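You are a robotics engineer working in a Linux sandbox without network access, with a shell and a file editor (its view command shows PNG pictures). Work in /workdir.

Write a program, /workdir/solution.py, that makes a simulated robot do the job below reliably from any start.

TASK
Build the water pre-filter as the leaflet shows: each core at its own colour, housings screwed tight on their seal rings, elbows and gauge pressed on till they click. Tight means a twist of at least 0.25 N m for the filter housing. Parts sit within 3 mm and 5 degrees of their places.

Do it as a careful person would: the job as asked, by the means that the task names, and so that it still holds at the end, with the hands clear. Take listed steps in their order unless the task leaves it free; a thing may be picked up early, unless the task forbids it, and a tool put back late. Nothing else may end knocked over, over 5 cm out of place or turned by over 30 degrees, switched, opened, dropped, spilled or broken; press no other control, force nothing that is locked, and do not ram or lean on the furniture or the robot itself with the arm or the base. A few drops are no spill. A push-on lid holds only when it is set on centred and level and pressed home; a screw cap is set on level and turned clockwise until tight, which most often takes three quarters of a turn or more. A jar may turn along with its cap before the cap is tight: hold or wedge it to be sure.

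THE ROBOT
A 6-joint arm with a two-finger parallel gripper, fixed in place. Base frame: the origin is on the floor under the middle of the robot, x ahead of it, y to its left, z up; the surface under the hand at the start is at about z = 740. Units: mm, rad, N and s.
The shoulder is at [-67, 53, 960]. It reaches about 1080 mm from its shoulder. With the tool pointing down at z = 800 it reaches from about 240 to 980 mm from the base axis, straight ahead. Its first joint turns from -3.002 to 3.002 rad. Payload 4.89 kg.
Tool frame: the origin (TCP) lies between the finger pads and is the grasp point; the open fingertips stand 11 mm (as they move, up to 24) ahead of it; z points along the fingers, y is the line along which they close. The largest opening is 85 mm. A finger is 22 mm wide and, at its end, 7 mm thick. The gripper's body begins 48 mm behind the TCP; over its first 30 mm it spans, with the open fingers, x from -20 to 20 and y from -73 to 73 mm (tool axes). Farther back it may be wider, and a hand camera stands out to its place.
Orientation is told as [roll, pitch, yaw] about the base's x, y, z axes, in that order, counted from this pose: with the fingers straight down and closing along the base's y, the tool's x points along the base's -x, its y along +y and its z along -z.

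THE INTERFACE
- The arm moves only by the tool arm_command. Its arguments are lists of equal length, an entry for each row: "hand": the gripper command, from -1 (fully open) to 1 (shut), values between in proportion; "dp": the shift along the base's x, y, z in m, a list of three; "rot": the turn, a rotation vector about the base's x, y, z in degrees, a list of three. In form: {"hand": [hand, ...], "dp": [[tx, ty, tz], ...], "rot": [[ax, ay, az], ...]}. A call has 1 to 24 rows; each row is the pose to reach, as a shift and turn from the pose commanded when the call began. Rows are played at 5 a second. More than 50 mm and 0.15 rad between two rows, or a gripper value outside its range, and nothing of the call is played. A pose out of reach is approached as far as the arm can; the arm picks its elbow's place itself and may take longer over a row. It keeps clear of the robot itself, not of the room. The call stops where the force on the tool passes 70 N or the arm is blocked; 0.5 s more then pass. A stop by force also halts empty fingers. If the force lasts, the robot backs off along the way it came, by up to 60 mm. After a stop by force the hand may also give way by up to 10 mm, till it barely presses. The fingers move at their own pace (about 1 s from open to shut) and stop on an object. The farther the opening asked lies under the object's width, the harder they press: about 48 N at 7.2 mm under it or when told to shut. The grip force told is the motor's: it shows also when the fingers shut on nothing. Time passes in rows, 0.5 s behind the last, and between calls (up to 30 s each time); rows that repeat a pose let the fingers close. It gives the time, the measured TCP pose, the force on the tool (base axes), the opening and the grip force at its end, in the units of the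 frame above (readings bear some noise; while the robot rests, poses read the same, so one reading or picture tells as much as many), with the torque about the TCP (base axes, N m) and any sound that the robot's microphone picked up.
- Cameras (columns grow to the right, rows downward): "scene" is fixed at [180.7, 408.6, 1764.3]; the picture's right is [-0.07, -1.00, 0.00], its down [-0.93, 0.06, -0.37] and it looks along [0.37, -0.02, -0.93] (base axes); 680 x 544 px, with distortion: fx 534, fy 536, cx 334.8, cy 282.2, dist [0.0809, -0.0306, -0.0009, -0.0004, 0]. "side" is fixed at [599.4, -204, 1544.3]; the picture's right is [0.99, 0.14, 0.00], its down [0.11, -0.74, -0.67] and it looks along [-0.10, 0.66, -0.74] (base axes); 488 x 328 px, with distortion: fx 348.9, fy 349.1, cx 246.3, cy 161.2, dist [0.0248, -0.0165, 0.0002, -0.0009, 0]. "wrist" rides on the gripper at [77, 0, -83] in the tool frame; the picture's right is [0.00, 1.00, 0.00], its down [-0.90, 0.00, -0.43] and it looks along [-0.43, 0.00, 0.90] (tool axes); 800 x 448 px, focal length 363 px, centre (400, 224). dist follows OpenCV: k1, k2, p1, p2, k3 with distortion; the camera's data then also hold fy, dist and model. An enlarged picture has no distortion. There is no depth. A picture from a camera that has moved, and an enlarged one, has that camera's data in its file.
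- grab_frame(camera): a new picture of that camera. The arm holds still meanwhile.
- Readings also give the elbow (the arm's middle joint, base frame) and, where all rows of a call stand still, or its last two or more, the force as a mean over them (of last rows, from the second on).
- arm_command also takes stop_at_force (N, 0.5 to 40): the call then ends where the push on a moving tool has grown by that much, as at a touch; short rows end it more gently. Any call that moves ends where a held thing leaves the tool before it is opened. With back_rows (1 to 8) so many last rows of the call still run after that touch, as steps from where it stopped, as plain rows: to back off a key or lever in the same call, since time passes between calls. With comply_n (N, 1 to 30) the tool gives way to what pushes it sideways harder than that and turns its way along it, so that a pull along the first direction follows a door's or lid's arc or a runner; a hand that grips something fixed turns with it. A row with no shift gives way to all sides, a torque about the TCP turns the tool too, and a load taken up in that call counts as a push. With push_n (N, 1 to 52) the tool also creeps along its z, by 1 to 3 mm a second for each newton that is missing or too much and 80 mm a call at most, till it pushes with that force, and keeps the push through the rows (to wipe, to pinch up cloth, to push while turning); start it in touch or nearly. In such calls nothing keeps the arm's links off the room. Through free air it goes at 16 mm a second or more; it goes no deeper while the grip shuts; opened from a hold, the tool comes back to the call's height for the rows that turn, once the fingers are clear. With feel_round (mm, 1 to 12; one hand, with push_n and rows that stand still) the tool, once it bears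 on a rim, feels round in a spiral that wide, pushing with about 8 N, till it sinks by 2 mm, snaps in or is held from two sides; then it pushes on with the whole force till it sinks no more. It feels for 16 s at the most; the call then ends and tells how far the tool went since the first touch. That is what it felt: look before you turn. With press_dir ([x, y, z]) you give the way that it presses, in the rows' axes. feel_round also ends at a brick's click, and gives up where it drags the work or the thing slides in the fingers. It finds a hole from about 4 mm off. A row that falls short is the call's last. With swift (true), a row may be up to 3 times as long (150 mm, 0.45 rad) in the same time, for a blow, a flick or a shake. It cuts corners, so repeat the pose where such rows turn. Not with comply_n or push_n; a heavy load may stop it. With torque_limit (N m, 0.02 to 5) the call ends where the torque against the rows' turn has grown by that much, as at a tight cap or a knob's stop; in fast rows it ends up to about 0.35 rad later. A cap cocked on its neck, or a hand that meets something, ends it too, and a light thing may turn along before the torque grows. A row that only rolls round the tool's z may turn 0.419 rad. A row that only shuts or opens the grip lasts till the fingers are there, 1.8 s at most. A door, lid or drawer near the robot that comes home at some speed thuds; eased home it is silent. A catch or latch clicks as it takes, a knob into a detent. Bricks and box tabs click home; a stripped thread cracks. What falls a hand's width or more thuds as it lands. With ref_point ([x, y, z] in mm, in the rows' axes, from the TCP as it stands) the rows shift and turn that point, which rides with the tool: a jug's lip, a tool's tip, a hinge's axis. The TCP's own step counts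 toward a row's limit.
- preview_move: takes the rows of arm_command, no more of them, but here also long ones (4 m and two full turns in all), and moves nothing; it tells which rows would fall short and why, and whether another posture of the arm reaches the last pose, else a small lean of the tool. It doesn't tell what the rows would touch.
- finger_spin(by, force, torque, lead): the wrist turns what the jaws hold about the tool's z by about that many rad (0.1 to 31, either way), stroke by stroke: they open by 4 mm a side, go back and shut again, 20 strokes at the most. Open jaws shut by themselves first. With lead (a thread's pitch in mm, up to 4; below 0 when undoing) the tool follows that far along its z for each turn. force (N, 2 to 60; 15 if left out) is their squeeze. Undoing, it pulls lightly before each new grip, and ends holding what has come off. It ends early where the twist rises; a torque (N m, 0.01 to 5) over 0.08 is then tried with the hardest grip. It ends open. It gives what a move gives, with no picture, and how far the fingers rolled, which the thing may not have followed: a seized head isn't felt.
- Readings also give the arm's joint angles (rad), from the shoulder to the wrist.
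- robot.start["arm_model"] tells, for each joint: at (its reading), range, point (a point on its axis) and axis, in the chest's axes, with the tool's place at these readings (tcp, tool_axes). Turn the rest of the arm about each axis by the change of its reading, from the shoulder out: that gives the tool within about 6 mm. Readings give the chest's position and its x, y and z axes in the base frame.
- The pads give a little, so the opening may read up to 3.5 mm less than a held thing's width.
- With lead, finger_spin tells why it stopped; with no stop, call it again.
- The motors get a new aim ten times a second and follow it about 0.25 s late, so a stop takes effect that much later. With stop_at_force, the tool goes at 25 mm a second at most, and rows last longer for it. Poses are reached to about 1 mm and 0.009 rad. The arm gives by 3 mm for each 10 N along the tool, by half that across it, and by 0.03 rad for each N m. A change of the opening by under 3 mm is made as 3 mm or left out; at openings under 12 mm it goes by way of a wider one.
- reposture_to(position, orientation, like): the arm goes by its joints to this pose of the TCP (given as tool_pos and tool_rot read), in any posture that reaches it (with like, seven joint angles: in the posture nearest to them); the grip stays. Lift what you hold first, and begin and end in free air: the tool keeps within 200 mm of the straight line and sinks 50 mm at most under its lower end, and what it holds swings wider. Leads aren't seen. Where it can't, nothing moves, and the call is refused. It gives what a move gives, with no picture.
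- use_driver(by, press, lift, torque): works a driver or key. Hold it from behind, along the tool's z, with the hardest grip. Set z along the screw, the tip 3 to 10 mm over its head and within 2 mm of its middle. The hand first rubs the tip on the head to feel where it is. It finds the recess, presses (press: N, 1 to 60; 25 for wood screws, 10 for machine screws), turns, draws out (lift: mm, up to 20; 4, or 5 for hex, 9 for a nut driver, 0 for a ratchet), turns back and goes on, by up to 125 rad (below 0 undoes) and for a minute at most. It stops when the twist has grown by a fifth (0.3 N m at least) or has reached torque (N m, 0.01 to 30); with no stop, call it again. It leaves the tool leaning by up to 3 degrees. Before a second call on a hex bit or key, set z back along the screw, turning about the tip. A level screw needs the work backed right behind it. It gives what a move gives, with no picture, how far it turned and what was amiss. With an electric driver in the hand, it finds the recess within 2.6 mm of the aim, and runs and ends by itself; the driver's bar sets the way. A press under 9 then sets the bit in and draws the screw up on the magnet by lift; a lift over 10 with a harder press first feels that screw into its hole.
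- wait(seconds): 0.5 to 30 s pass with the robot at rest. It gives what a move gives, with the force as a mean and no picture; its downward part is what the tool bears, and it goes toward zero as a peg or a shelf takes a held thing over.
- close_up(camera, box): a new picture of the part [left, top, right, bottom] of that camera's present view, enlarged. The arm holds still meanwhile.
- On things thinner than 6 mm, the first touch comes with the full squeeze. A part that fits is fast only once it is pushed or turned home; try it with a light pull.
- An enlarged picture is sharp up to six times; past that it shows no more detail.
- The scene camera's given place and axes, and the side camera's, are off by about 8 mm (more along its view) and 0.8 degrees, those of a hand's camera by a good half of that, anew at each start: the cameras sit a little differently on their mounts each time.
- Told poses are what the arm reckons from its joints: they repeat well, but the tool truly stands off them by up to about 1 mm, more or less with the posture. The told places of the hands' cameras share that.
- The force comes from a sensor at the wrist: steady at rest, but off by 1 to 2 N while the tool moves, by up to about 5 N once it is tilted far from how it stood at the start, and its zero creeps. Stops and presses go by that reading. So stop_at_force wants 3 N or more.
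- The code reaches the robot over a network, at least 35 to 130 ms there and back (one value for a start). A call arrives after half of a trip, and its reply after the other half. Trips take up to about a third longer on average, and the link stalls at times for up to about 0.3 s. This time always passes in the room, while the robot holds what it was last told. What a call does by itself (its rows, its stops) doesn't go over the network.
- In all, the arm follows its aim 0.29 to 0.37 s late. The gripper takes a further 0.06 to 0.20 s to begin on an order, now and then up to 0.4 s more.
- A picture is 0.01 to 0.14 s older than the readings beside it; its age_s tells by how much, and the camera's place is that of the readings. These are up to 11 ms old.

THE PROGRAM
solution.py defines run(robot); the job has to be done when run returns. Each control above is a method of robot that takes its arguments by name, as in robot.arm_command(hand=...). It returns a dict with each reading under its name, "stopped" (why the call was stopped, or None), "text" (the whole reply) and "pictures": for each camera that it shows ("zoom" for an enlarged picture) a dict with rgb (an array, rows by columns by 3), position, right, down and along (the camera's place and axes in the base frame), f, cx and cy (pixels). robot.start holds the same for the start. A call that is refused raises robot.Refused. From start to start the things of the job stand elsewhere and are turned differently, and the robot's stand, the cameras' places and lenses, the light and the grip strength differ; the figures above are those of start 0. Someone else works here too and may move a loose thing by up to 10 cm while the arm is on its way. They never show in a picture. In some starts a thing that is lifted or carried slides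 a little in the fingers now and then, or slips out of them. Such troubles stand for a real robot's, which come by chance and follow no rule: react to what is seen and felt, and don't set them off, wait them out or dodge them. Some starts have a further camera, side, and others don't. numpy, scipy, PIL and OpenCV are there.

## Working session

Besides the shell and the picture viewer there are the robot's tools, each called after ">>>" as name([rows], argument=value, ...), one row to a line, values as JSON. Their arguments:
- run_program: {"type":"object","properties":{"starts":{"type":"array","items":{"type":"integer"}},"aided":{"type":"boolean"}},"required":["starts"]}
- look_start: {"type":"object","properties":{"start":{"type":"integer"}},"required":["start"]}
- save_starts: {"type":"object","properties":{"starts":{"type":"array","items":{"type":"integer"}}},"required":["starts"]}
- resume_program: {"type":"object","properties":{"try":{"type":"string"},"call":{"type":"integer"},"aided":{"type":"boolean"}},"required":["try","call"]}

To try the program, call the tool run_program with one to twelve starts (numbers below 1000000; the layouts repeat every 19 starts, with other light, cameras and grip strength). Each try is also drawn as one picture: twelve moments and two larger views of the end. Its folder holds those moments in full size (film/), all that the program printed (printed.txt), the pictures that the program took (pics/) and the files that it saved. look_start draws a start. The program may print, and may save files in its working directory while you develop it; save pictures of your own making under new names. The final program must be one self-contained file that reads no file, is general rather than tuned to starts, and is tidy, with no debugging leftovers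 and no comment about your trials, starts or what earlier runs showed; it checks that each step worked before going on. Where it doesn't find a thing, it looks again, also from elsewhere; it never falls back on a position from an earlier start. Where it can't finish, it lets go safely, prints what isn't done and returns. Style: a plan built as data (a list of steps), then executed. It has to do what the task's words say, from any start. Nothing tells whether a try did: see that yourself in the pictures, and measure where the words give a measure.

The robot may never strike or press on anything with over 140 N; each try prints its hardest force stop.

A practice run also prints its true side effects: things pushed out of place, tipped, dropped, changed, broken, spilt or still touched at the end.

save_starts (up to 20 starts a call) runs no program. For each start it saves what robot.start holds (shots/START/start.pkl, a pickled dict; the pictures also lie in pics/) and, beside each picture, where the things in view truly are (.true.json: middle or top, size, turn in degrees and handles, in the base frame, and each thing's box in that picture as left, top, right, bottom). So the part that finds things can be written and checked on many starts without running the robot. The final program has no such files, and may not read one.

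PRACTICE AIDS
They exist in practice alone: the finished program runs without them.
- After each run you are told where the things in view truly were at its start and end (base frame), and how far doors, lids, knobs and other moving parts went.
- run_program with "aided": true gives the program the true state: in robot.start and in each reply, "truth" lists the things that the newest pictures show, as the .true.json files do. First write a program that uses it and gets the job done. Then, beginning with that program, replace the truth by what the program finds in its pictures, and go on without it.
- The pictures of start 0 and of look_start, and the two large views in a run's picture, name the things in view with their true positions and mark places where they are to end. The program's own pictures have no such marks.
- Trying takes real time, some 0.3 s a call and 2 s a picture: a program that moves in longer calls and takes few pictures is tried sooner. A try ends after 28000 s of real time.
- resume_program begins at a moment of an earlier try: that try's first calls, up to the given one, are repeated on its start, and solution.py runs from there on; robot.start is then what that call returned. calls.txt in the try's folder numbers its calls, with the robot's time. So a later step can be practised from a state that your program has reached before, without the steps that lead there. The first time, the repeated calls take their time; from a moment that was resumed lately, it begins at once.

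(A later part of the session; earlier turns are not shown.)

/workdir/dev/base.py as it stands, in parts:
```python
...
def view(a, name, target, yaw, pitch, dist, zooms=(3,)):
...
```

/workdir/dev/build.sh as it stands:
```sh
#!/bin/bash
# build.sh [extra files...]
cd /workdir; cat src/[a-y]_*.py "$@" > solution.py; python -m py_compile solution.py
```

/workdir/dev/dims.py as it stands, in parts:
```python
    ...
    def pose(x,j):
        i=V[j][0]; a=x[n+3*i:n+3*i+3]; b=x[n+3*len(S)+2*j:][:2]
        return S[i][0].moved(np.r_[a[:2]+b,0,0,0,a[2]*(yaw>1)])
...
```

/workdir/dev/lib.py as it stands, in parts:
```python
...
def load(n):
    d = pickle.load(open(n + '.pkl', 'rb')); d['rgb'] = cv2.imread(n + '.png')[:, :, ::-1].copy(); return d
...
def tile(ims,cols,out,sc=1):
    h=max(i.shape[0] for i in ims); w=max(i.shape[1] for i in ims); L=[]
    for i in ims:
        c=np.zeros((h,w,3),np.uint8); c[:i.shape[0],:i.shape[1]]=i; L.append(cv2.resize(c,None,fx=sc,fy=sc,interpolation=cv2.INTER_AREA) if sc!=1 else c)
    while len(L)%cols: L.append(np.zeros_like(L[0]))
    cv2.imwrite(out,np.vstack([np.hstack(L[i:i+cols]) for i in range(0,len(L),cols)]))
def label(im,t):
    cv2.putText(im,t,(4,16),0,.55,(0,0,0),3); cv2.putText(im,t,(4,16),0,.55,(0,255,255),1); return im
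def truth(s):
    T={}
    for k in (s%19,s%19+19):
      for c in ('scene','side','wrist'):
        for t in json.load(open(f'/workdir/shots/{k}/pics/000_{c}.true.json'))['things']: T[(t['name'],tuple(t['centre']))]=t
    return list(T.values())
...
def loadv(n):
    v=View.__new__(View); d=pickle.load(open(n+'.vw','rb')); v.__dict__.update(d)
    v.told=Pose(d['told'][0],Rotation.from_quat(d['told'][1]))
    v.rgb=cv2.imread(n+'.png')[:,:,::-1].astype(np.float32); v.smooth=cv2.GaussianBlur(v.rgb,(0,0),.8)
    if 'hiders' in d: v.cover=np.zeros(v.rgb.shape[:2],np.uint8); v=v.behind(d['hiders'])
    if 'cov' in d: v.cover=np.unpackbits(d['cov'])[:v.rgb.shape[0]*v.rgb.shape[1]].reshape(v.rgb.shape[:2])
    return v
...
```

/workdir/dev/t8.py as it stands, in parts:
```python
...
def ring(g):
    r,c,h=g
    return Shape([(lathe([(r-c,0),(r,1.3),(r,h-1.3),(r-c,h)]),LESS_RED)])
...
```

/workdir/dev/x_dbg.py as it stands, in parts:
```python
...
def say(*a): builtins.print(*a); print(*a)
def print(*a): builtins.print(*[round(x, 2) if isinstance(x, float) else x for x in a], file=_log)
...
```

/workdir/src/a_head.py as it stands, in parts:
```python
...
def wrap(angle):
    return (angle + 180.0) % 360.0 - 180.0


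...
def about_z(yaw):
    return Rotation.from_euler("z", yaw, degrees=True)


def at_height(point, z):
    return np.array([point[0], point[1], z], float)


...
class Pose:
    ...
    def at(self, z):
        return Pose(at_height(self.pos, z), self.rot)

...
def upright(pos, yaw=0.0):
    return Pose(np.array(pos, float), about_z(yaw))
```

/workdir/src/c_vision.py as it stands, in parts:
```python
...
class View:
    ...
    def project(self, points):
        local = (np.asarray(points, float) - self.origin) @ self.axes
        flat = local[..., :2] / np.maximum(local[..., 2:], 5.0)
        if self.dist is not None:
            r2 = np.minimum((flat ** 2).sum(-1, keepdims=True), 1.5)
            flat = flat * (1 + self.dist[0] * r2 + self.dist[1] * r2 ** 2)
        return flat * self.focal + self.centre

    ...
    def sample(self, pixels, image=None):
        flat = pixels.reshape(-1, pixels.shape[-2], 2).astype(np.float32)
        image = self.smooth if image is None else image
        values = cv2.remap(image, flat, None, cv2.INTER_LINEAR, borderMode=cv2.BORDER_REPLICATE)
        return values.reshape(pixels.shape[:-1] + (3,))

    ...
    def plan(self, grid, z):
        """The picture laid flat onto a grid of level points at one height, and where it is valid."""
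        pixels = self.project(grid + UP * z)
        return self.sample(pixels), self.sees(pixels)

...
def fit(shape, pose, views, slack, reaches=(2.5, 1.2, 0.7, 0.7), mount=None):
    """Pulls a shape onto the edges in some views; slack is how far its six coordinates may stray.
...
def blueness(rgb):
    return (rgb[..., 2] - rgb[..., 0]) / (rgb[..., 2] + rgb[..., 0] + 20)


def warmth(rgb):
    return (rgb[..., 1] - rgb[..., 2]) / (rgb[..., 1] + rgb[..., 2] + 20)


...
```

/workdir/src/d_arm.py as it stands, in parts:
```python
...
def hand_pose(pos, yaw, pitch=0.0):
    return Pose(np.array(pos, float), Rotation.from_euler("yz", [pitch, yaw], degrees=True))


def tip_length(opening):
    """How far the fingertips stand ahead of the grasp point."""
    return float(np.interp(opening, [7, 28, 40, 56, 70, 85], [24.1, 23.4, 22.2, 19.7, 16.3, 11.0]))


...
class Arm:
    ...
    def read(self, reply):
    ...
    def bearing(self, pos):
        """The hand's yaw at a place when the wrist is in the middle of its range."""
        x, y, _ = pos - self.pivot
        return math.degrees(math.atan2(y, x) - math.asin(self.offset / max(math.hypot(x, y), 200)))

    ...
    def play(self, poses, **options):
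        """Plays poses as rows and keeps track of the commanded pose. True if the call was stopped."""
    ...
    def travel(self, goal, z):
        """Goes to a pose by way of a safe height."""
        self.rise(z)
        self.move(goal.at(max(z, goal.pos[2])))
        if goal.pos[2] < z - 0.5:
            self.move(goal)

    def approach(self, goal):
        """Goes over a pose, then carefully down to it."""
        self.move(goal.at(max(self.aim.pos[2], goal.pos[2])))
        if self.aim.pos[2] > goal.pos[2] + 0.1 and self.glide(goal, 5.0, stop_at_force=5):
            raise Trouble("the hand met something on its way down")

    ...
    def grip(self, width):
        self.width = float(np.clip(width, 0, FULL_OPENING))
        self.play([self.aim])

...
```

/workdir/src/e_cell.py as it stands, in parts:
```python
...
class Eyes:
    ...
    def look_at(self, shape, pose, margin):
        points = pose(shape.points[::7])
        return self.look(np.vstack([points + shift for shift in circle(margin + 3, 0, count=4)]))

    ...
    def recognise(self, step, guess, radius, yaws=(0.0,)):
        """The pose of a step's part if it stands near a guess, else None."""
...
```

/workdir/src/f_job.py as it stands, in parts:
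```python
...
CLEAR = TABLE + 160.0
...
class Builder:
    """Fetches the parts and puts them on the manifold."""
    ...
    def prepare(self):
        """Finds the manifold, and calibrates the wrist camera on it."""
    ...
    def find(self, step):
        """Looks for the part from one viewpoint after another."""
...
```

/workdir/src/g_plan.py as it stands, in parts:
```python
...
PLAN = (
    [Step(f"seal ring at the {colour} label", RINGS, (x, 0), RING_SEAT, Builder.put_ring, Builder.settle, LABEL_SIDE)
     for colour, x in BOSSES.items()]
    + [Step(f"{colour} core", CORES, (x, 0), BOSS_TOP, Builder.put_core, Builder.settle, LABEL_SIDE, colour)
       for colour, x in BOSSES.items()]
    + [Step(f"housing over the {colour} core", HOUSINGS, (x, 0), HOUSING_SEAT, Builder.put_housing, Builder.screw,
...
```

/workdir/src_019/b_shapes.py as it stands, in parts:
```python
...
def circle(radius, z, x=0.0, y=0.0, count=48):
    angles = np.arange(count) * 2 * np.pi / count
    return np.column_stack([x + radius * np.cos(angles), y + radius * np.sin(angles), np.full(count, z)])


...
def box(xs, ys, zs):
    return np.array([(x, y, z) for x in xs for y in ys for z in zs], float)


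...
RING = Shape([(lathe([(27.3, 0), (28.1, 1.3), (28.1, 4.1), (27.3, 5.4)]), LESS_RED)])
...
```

View /workdir/v/a.png

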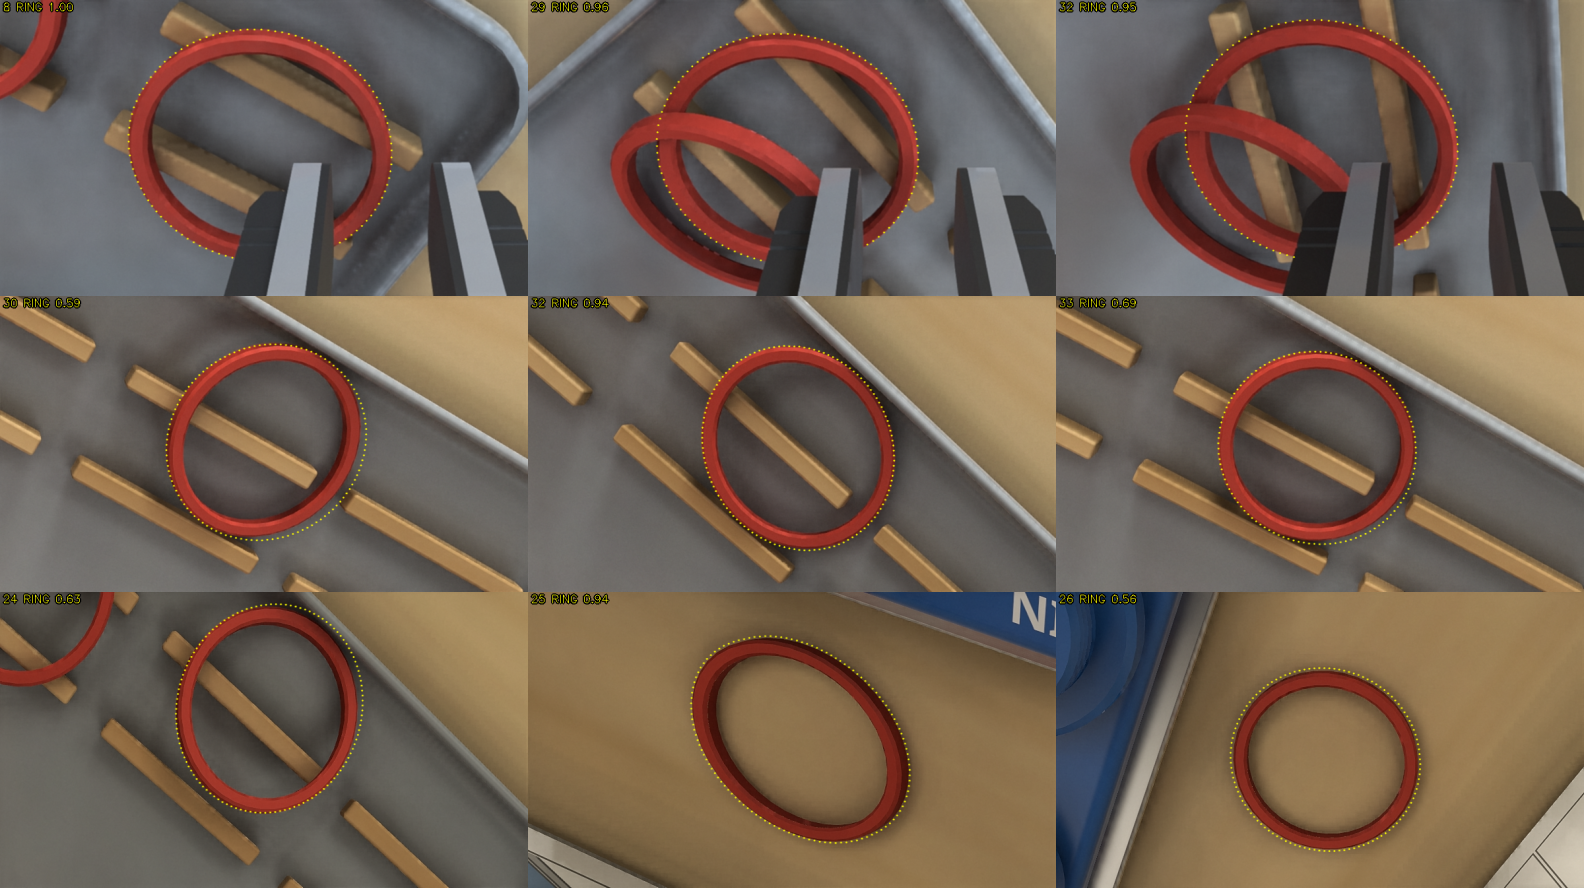

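```bash
cd /workdir; cat > dev/t16.py <<'EOF'
exec(open('/workdir/dev/lib.py').read())
import re
def slat_direction(view, ring):
    lines = box(range(-30, 31, 3), (-17, 17), [0])
    return max(range(0, 180, 2), key=lambda yaw: warmth(view.sample(view.project(ring.pos + about_z(yaw).apply(lines)))).mean())
for run in sorted(glob.glob('runs/02[04]_*')) + sorted(glob.glob('runs/019*')):
    s = int(run.split('start')[1]); ty = [t['yaw'] for t in truth(s) if t['name'] == 'seal ring'][0]
    o = []
    for f in sorted(glob.glob(run + '/f*_RING.vw')):
        e = pickle.load(open(f, 'rb'))['extra']
        if e[5][0] == 5 and e[4] > .97:
            v = loadv(f[:-3]); P = Pose(e[2], Rotation.from_quat(e[3]))
            o.append('%d' % (wrap(2 * (slat_direction(v, P) - ty)) / 2))
    print(s, ' '.join(o))
v = loadv('runs/024_start50/f007_RING'); P = Pose(v.extra[2], Rotation.from_quat(v.extra[3])); ty = -46
xs, ys = np.meshgrid(np.arange(-50, 50, .125), np.arange(-35, 35, .125))
g = about_z(ty).apply(np.column_stack([xs.ravel(), ys.ravel(), 0 * xs.ravel()])).reshape(xs.shape + (3,)) + at_height(P.pos, 0)
cv2.imwrite('v/a.png', v.plan(g, 752)[0][:, :, ::-1].astype(np.uint8))
EOF
python dev/t16.py
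```

```text
40 -1 -1 -1 -1 -1 -1 -1 -1 -1 1 3 -1
48 0 0 0 0 0 0 0 0 -2
52 1 1 1 1 1 1 1 -1 -13 -15
39 -1 -1 1 -1 1 -1 -1 -1 -1
42 0 0 0 0 0 0 0 0 0
49 1 1 1 1 1 1
50 0 0 0 0 0 0 0 0 0
51 1 1 1 1 1 1 -1 1 -1 85 -81 87
53 -1 -1 -1 -1 -1 -1 -1 -1 -1
17 0 0 0 0 0 0 0 0 0
5 1 1 -1 1 -1 -1 -1 1 -1
```

View /workdir/v/a.png

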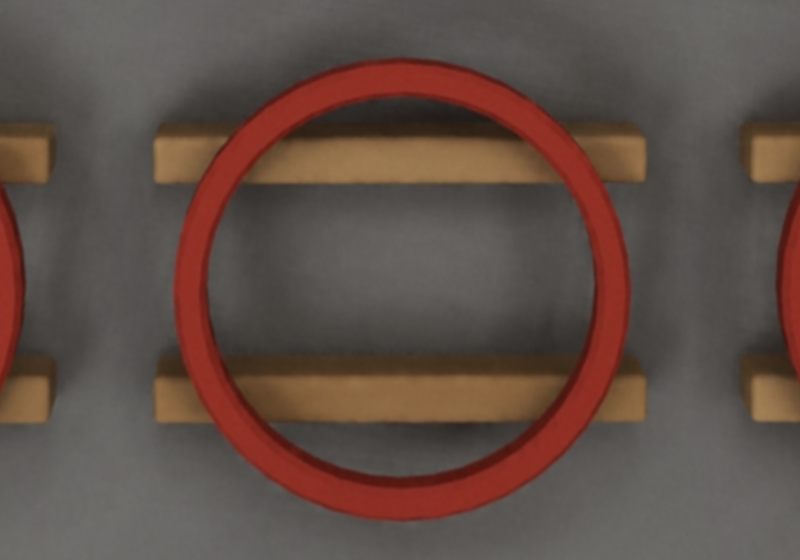

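```bash
cd /workdir; cat > dev/x_b.py <<'EOF'
def slat_direction(view, ring):
    lines = box(range(-30, 31, 3), (-15, 15), [0])
    return max(range(0, 180, 2), key=lambda yaw: warmth(view.sample(view.project(ring.pos + about_z(yaw).apply(lines)))).mean())
def xrun(robot):
    b = Builder(robot); _B[0] = b; arm = b.arm; b.prepare()
    step = PLAN[0]
    part = b.find(step)
    yaw = slat_direction(b.eyes.look_at(RING, part, 15), part)
    yaw = min((yaw, yaw + 180), key=lambda y: abs(wrap(y - 90 - arm.bearing(part.pos))))
    arm.width = 68
    hand = lambda above, op=56: hand_pose(at_height(part.pos, 740 + 7 + tip_length(op) + above), yaw)
    arm.travel(hand(0).at(CLEAR + 25), CLEAR + 25)
    for above in (25, 0):
        part = b.eyes.recognise(step, upright(part.pos), 10); arm.approach(hand(above))
    say('at', arm.pose.pos, 'call', _calls[0])
    for w in (58, 55, 52, 49, 46):
        arm.grip(w); arm.play([arm.aim] * 2)
        say(w, arm.opening, arm.squeeze, arm.force)
        v = b.eyes.look_at(RING, part, 10); cv2.imwrite(f'x_{w}.png', v.rgb[:, :, ::-1].astype(np.uint8))
    arm.grip(68)
    v = b.eyes.look_at(RING, part, 10); cv2.imwrite(f'x_68.png', v.rgb[:, :, ::-1].astype(np.uint8))
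EOF
dev/build.sh dev/x_dbg.py dev/x_b.py
```

```text
(no output)
```

>>> run_program(starts=[51], aided=true)

```text
start 51: the program ran to its end; ended at 68 s after 39 calls; force stops 0; side effects: none; picture: runs/025_start51/film.png
truly, at the start (base frame, mm): filter manifold middle [505.0, 644.0, 774.0], turned -34.0 degrees; seal ring middle [119.0, 852.0, 754.0], turned -53.0 degrees; white filter core middle [215.0, 924.0, 786.0], turned -53.0 degrees; seal ring middle [165.0, 792.0, 754.0], turned -53.0 degrees; orange filter core middle [260.0, 865.0, 786.0], turned -53.0 degrees; seal ring middle [210.0, 732.0, 754.0], turned -53.0 degrees; black filter core middle [305.0, 805.0, 786.0], turned -53.0 degrees; filter housing middle [643.0, 453.0, 794.0], turned -45.0 degrees; filter housing middle [750.0, 453.0, 794.0], turned -45.0 degrees; filter housing middle [750.0, 346.0, 794.0], turned -45.0 degrees; elbow fitting middle [647.0, 329.0, 761.0], turned -45.0 degrees; elbow fitting middle [689.0, 286.0, 761.0], turned -45.0 degrees; pressure gauge middle [595.0, 383.0, 762.0], turned -45.0 degrees; filter housing tray middle [714.0, 417.0, 748.0], turned -45.0 degrees
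truly, at the end (base frame, mm): filter manifold middle [505.0, 644.0, 774.0], turned -34.0 degrees; seal ring middle [119.0, 852.0, 754.0], turned -53.0 degrees; white filter core middle [215.0, 924.0, 786.0], turned -53.0 degrees; seal ring middle [164.0, 792.0, 754.0], turned -53.0 degrees; orange filter core middle [260.0, 865.0, 786.0], turned -53.0 degrees; seal ring middle [210.0, 732.0, 754.0], turned -53.0 degrees; black filter core middle [306.0, 805.0, 786.0], turned -53.0 degrees; filter housing middle [643.0, 453.0, 794.0], turned -45.0 degrees; filter housing middle [750.0, 453.0, 794.0], turned -45.0 degrees; filter housing middle [750.0, 346.0, 794.0], turned -45.0 degrees; elbow fitting middle [647.0, 329.0, 761.0], turned -45.0 degrees; elbow fitting middle [689.0, 286.0, 761.0], turned -45.0 degrees; pressure gauge middle [595.0, 383.0, 762.0], turned -45.0 degrees; filter core tray middle [244.0, 853.0, 748.0], turned -53.0 degrees
at [164.7 790.9 766.9] call 22
58 58.2 0.1 [-0.01  0.44  0.82]
55 55.7 0.7 [-0.01  0.44  0.77]
52 51.5 0.7 [0.02 0.45 0.76]
49 48.6 1.0 [-0.01  0.46  0.76]
46 46.1 0.7 [-0.03  0.34  0.8 ]
```

```bash
cd /workdir; python -c "
exec(open('dev/lib.py').read())
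r=glob.glob('runs/025*')[0]
tile([label(cv2.imread(f'{r}/x_{w}.png'),str(w)) for w in (58,55,52,49,46,68)],3,'v/a.png',.66)"
```

```text
(no output)
```

View /workdir/v/a.png

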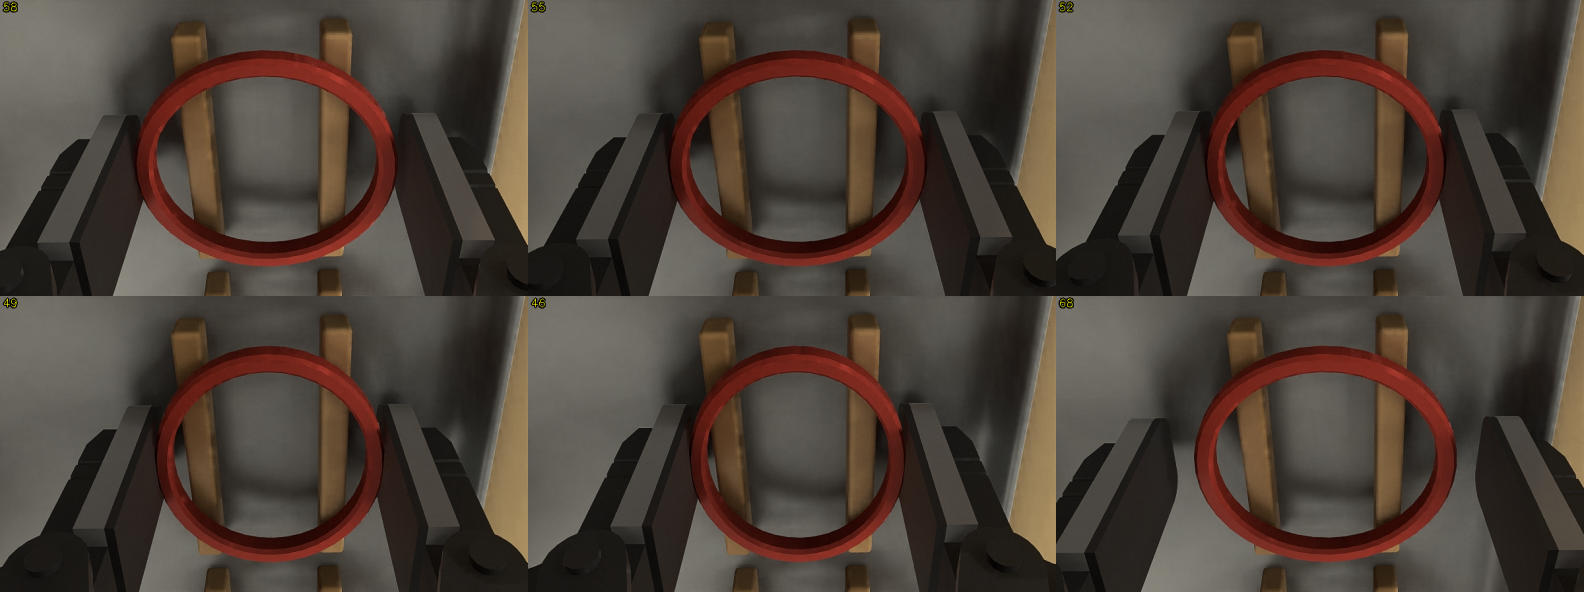

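```bash
cd /workdir; cat > dev/t17.py <<'EOF'
exec(open('/workdir/dev/lib.py').read())
def clutter(view, ring, yaw):
    under = box(range(-18, 19, 3), [side * y for side in (-1, 1) for y in range(25, 42, 2)], [0])
    under = about_z(yaw).apply(under[np.linalg.norm(under, axis=1) > 31])
    ground, under = (blueness(view.sample(view.project(ring.pos + points))) for points in (circle(37, 0), under))
    return np.maximum(np.abs(under - np.median(ground)) - 0.04, 0).mean()
for run in sorted(glob.glob('runs/024_*')):
    s = int(run.split('start')[1]); ty = [t['yaw'] for t in truth(s) if t['name'] == 'seal ring'][0]
    for f in sorted(glob.glob(run + '/f*_RING.vw')):
        e = pickle.load(open(f, 'rb'))['extra']
        if e[5][0] != 5: continue
        v = loadv(f[:-3]); G = Pose(e[0], Rotation.from_quat(e[1])); G = upright(G.pos)
        P, sup = fit(RING, G, [v], (12, 12, 12, 10, 10, 10), (5, 2.5, 1.2, .7, .7))
        line = f'{s} {f[-12:-8]} h{v.origin[2]-740:.0f} old {e[4]:.2f} new {sup:.2f} {P.pos - [0,0,740]} tilt {P.tilt:.1f}'
        if v.origin[2] > 1100: line += ' ' + ' '.join('%d' % (1000 * clutter(v, P, ty + a)) for a in range(-90, 90, 15))
        if s in (39, 49, 51) and int(f[-11:-8]) < 36 or s == 50 or s == 49: print(line)
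EOF
python dev/t17.py
```

```text
39 f006 h408 old 1.00 new 1.00 [178.56 773.91  12.98] tilt 0.4 23 12 12 14 9 0 0 0 8 15 14 14
39 f007 h254 old 1.00 new 1.00 [177.77 773.6   12.  ] tilt 0.5
39 f008 h125 old 1.00 new 1.00 [177.88 773.34  11.58] tilt 0.2
39 f016 h408 old 1.00 new 1.00 [225.48 715.78  12.63] tilt 0.4 23 11 12 13 8 0 2 5 29 31 28 27
39 f017 h254 old 1.00 new 1.00 [224.98 715.25  11.88] tilt 0.6
39 f018 h125 old 1.00 new 1.00 [224.99 714.76  11.73] tilt 0.2
39 f020 h408 old 1.00 new 1.00 [271.99 657.29  12.7 ] tilt 0.3 18 12 11 11 7 0 0 0 8 12 12 11
39 f021 h254 old 1.00 new 1.00 [272.02 657.08  11.92] tilt 0.7
39 f022 h125 old 1.00 new 1.00 [271.76 656.36  11.6 ] tilt 0.2
39 f030 h409 old 0.59 new 0.97 [204.19 713.74   9.31] tilt 8.1 28 34 41 43 62 85 90 70 49 31 28 30
39 f031 h408 old 0.41 new 0.98 [205.78 712.02  10.47] tilt 9.3 26 34 39 42 60 82 89 73 51 33 31 31
39 f032 h409 old 0.94 new 1.00 [203.7  714.29   9.33] tilt 8.1 31 34 44 45 67 90 90 73 50 31 27 32
39 f033 h253 old 0.69 new 0.95 [203.95 713.62   8.2 ] tilt 8.1
39 f034 h408 old 0.58 new 0.98 [204.24 713.58   9.06] tilt 8.1 27 34 41 44 63 86 93 72 50 32 29 30
39 f035 h408 old 0.37 new 0.97 [205.6  711.93  10.21] tilt 9.3 26 34 40 42 60 82 90 73 51 34 31 31
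49 f006 h417 old 1.00 new 1.00 [189.27 833.6   13.12] tilt 0.8 23 13 14 13 8 0 0 0 9 15 13 13
49 f007 h262 old 1.00 new 1.00 [189.4  832.78  12.21] tilt 0.7
49 f008 h134 old 1.00 new 1.00 [189.29 831.57  11.58] tilt 0.5
49 f023 h417 old 1.00 new 1.00 [236.57 775.59  13.4 ] tilt 1.1 27 17 17 19 9 0 0 0 12 19 17 19
49 f024 h262 old 1.00 new 1.00 [236.71 774.97  12.2 ] tilt 1.0
49 f025 h135 old 1.00 new 1.00 [236.55 773.73  11.81] tilt 0.7
49 f027 h417 old 0.91 new 0.91 [284.87 716.1   14.9 ] tilt 0.4 85 39 43 65 80 90 103 108 132 153 127 100
49 f028 h262 old 0.92 new 0.93 [284.03 716.7   12.1 ] tilt 0.3
49 f029 h134 old 0.96 new 0.96 [284.6  715.75  11.61] tilt 0.4
49 f030 h417 old 0.93 new 0.93 [284.97 719.32  12.26] tilt 0.7 58 38 26 46 69 83 96 78 67 79 73 74
49 f031 h263 old 0.94 new 0.94 [286.23 718.18  12.34] tilt 0.3
49 f032 h134 old 0.95 new 0.95 [287.23 717.4   11.77] tilt 0.3
49 f033 h413 old 0.52 new 0.97 [287.61 738.54  14.17] tilt 22.2 66 80 48 15 25 55 81 82 82 48 55 70
49 f034 h416 old 0.94 new 0.94 [287.32 716.91  12.86] tilt 1.0 82 54 37 19 22 38 63 58 67 52 47 68
49 f035 h262 old 0.93 new 0.93 [287.79 715.75  12.41] tilt 0.7
49 f036 h134 old 0.96 new 0.96 [288.81 715.63  11.85] tilt 0.5
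49 f061 h417 old 0.66 new 0.83 [452.36 599.1    0.53] tilt 3.4 317 323 276 190 130 74 66 133 195 241 293 309
49 f062 h417 old 0.71 new 0.97 [453.   599.07  -1.46] tilt 0.9 44 24 5 1 0 0 0 7 21 42 53 49
49 f063 h262 old 0.00 new 1.00 [452.49 597.88  -0.41] tilt 0.7
50 f006 h421 old 1.00 new 1.00 [224.31 750.28  12.7 ] tilt 0.7 19 13 12 12 8 0 0 0 9 13 12 12
50 f007 h266 old 1.00 new 1.00 [224.35 750.3   12.08] tilt 0.4
50 f008 h138 old 0.99 new 0.98 [224.26 750.08  11.53] tilt 0.3
50 f016 h422 old 1.00 new 1.00 [276.13 696.13  12.72] tilt 1.1 17 12 11 12 7 0 0 0 8 12 12 12
50 f017 h266 old 0.98 new 0.98 [276.46 696.31  12.03] tilt 0.0
50 f018 h138 old 1.00 new 1.00 [276.34 695.76  11.73] tilt 0.1
50 f026 h422 old 0.99 new 0.99 [172.54 804.24  12.43] tilt 0.5 21 14 14 14 8 0 0 0 9 15 14 14
50 f027 h267 old 1.00 new 1.00 [172.3  804.32  12.05] tilt 0.4
50 f028 h138 old 1.00 new 1.00 [172.28 803.97  11.76] tilt 0.2
51 f006 h411 old 1.00 new 1.00 [120.85 850.81  12.82] tilt 0.4 20 11 12 13 8 0 0 0 8 14 12 12
51 f007 h261 old 1.00 new 1.00 [119.97 851.12  12.31] tilt 0.4
51 f008 h133 old 1.00 new 1.00 [119.39 850.8   12.24] tilt 0.2
51 f012 h417 old 1.00 new 1.00 [165.81 791.    12.74] tilt 0.7 23 13 14 14 8 0 0 0 9 15 12 13
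51 f013 h262 old 1.00 new 1.00 [164.98 791.08  12.43] tilt 0.5
51 f014 h134 old 1.00 new 1.00 [164.66 791.36  12.24] tilt 0.3
51 f015 h416 old 0.91 new 0.98 [505.5  761.71   1.46] tilt 0.7 10 8 2 0 0 5 11 4 16 20 13 11
51 f016 h260 old 0.00 new 1.00 [505.41 764.83   0.02] tilt 1.1
51 f017 h416 old 1.00 new 1.00 [166.14 788.92  13.24] tilt 0.5 62 39 36 29 9 0 0 0 7 28 33 41
51 f018 h261 old 1.00 new 1.00 [164.56 790.92  12.6 ] tilt 0.5
51 f019 h134 old 1.00 new 1.00 [164.23 790.5   12.23] tilt 0.2
51 f020 h411 old 1.00 new 1.00 [152.65 789.06  13.44] tilt 0.5 14 39 44 34 45 32 24 28 25 20 23 26
51 f021 h261 old 1.00 new 1.00 [152.66 788.64  12.56] tilt 0.5
51 f022 h134 old 1.00 new 1.00 [152.03 787.99  12.29] tilt 0.2
51 f024 h411 old 0.63 new 1.00 [148.41 784.82  12.62] tilt 16.9 14 17 30 47 72 103 104 85 61 32 24 14
51 f025 h411 old 0.94 new 0.98 [504.56 764.88   2.24] tilt 0.3 0 2 5 6 7 5 3 0 0 0 0 0
51 f026 h259 old 0.56 new 1.00 [505.58 764.73  -0.02] tilt 0.5
```

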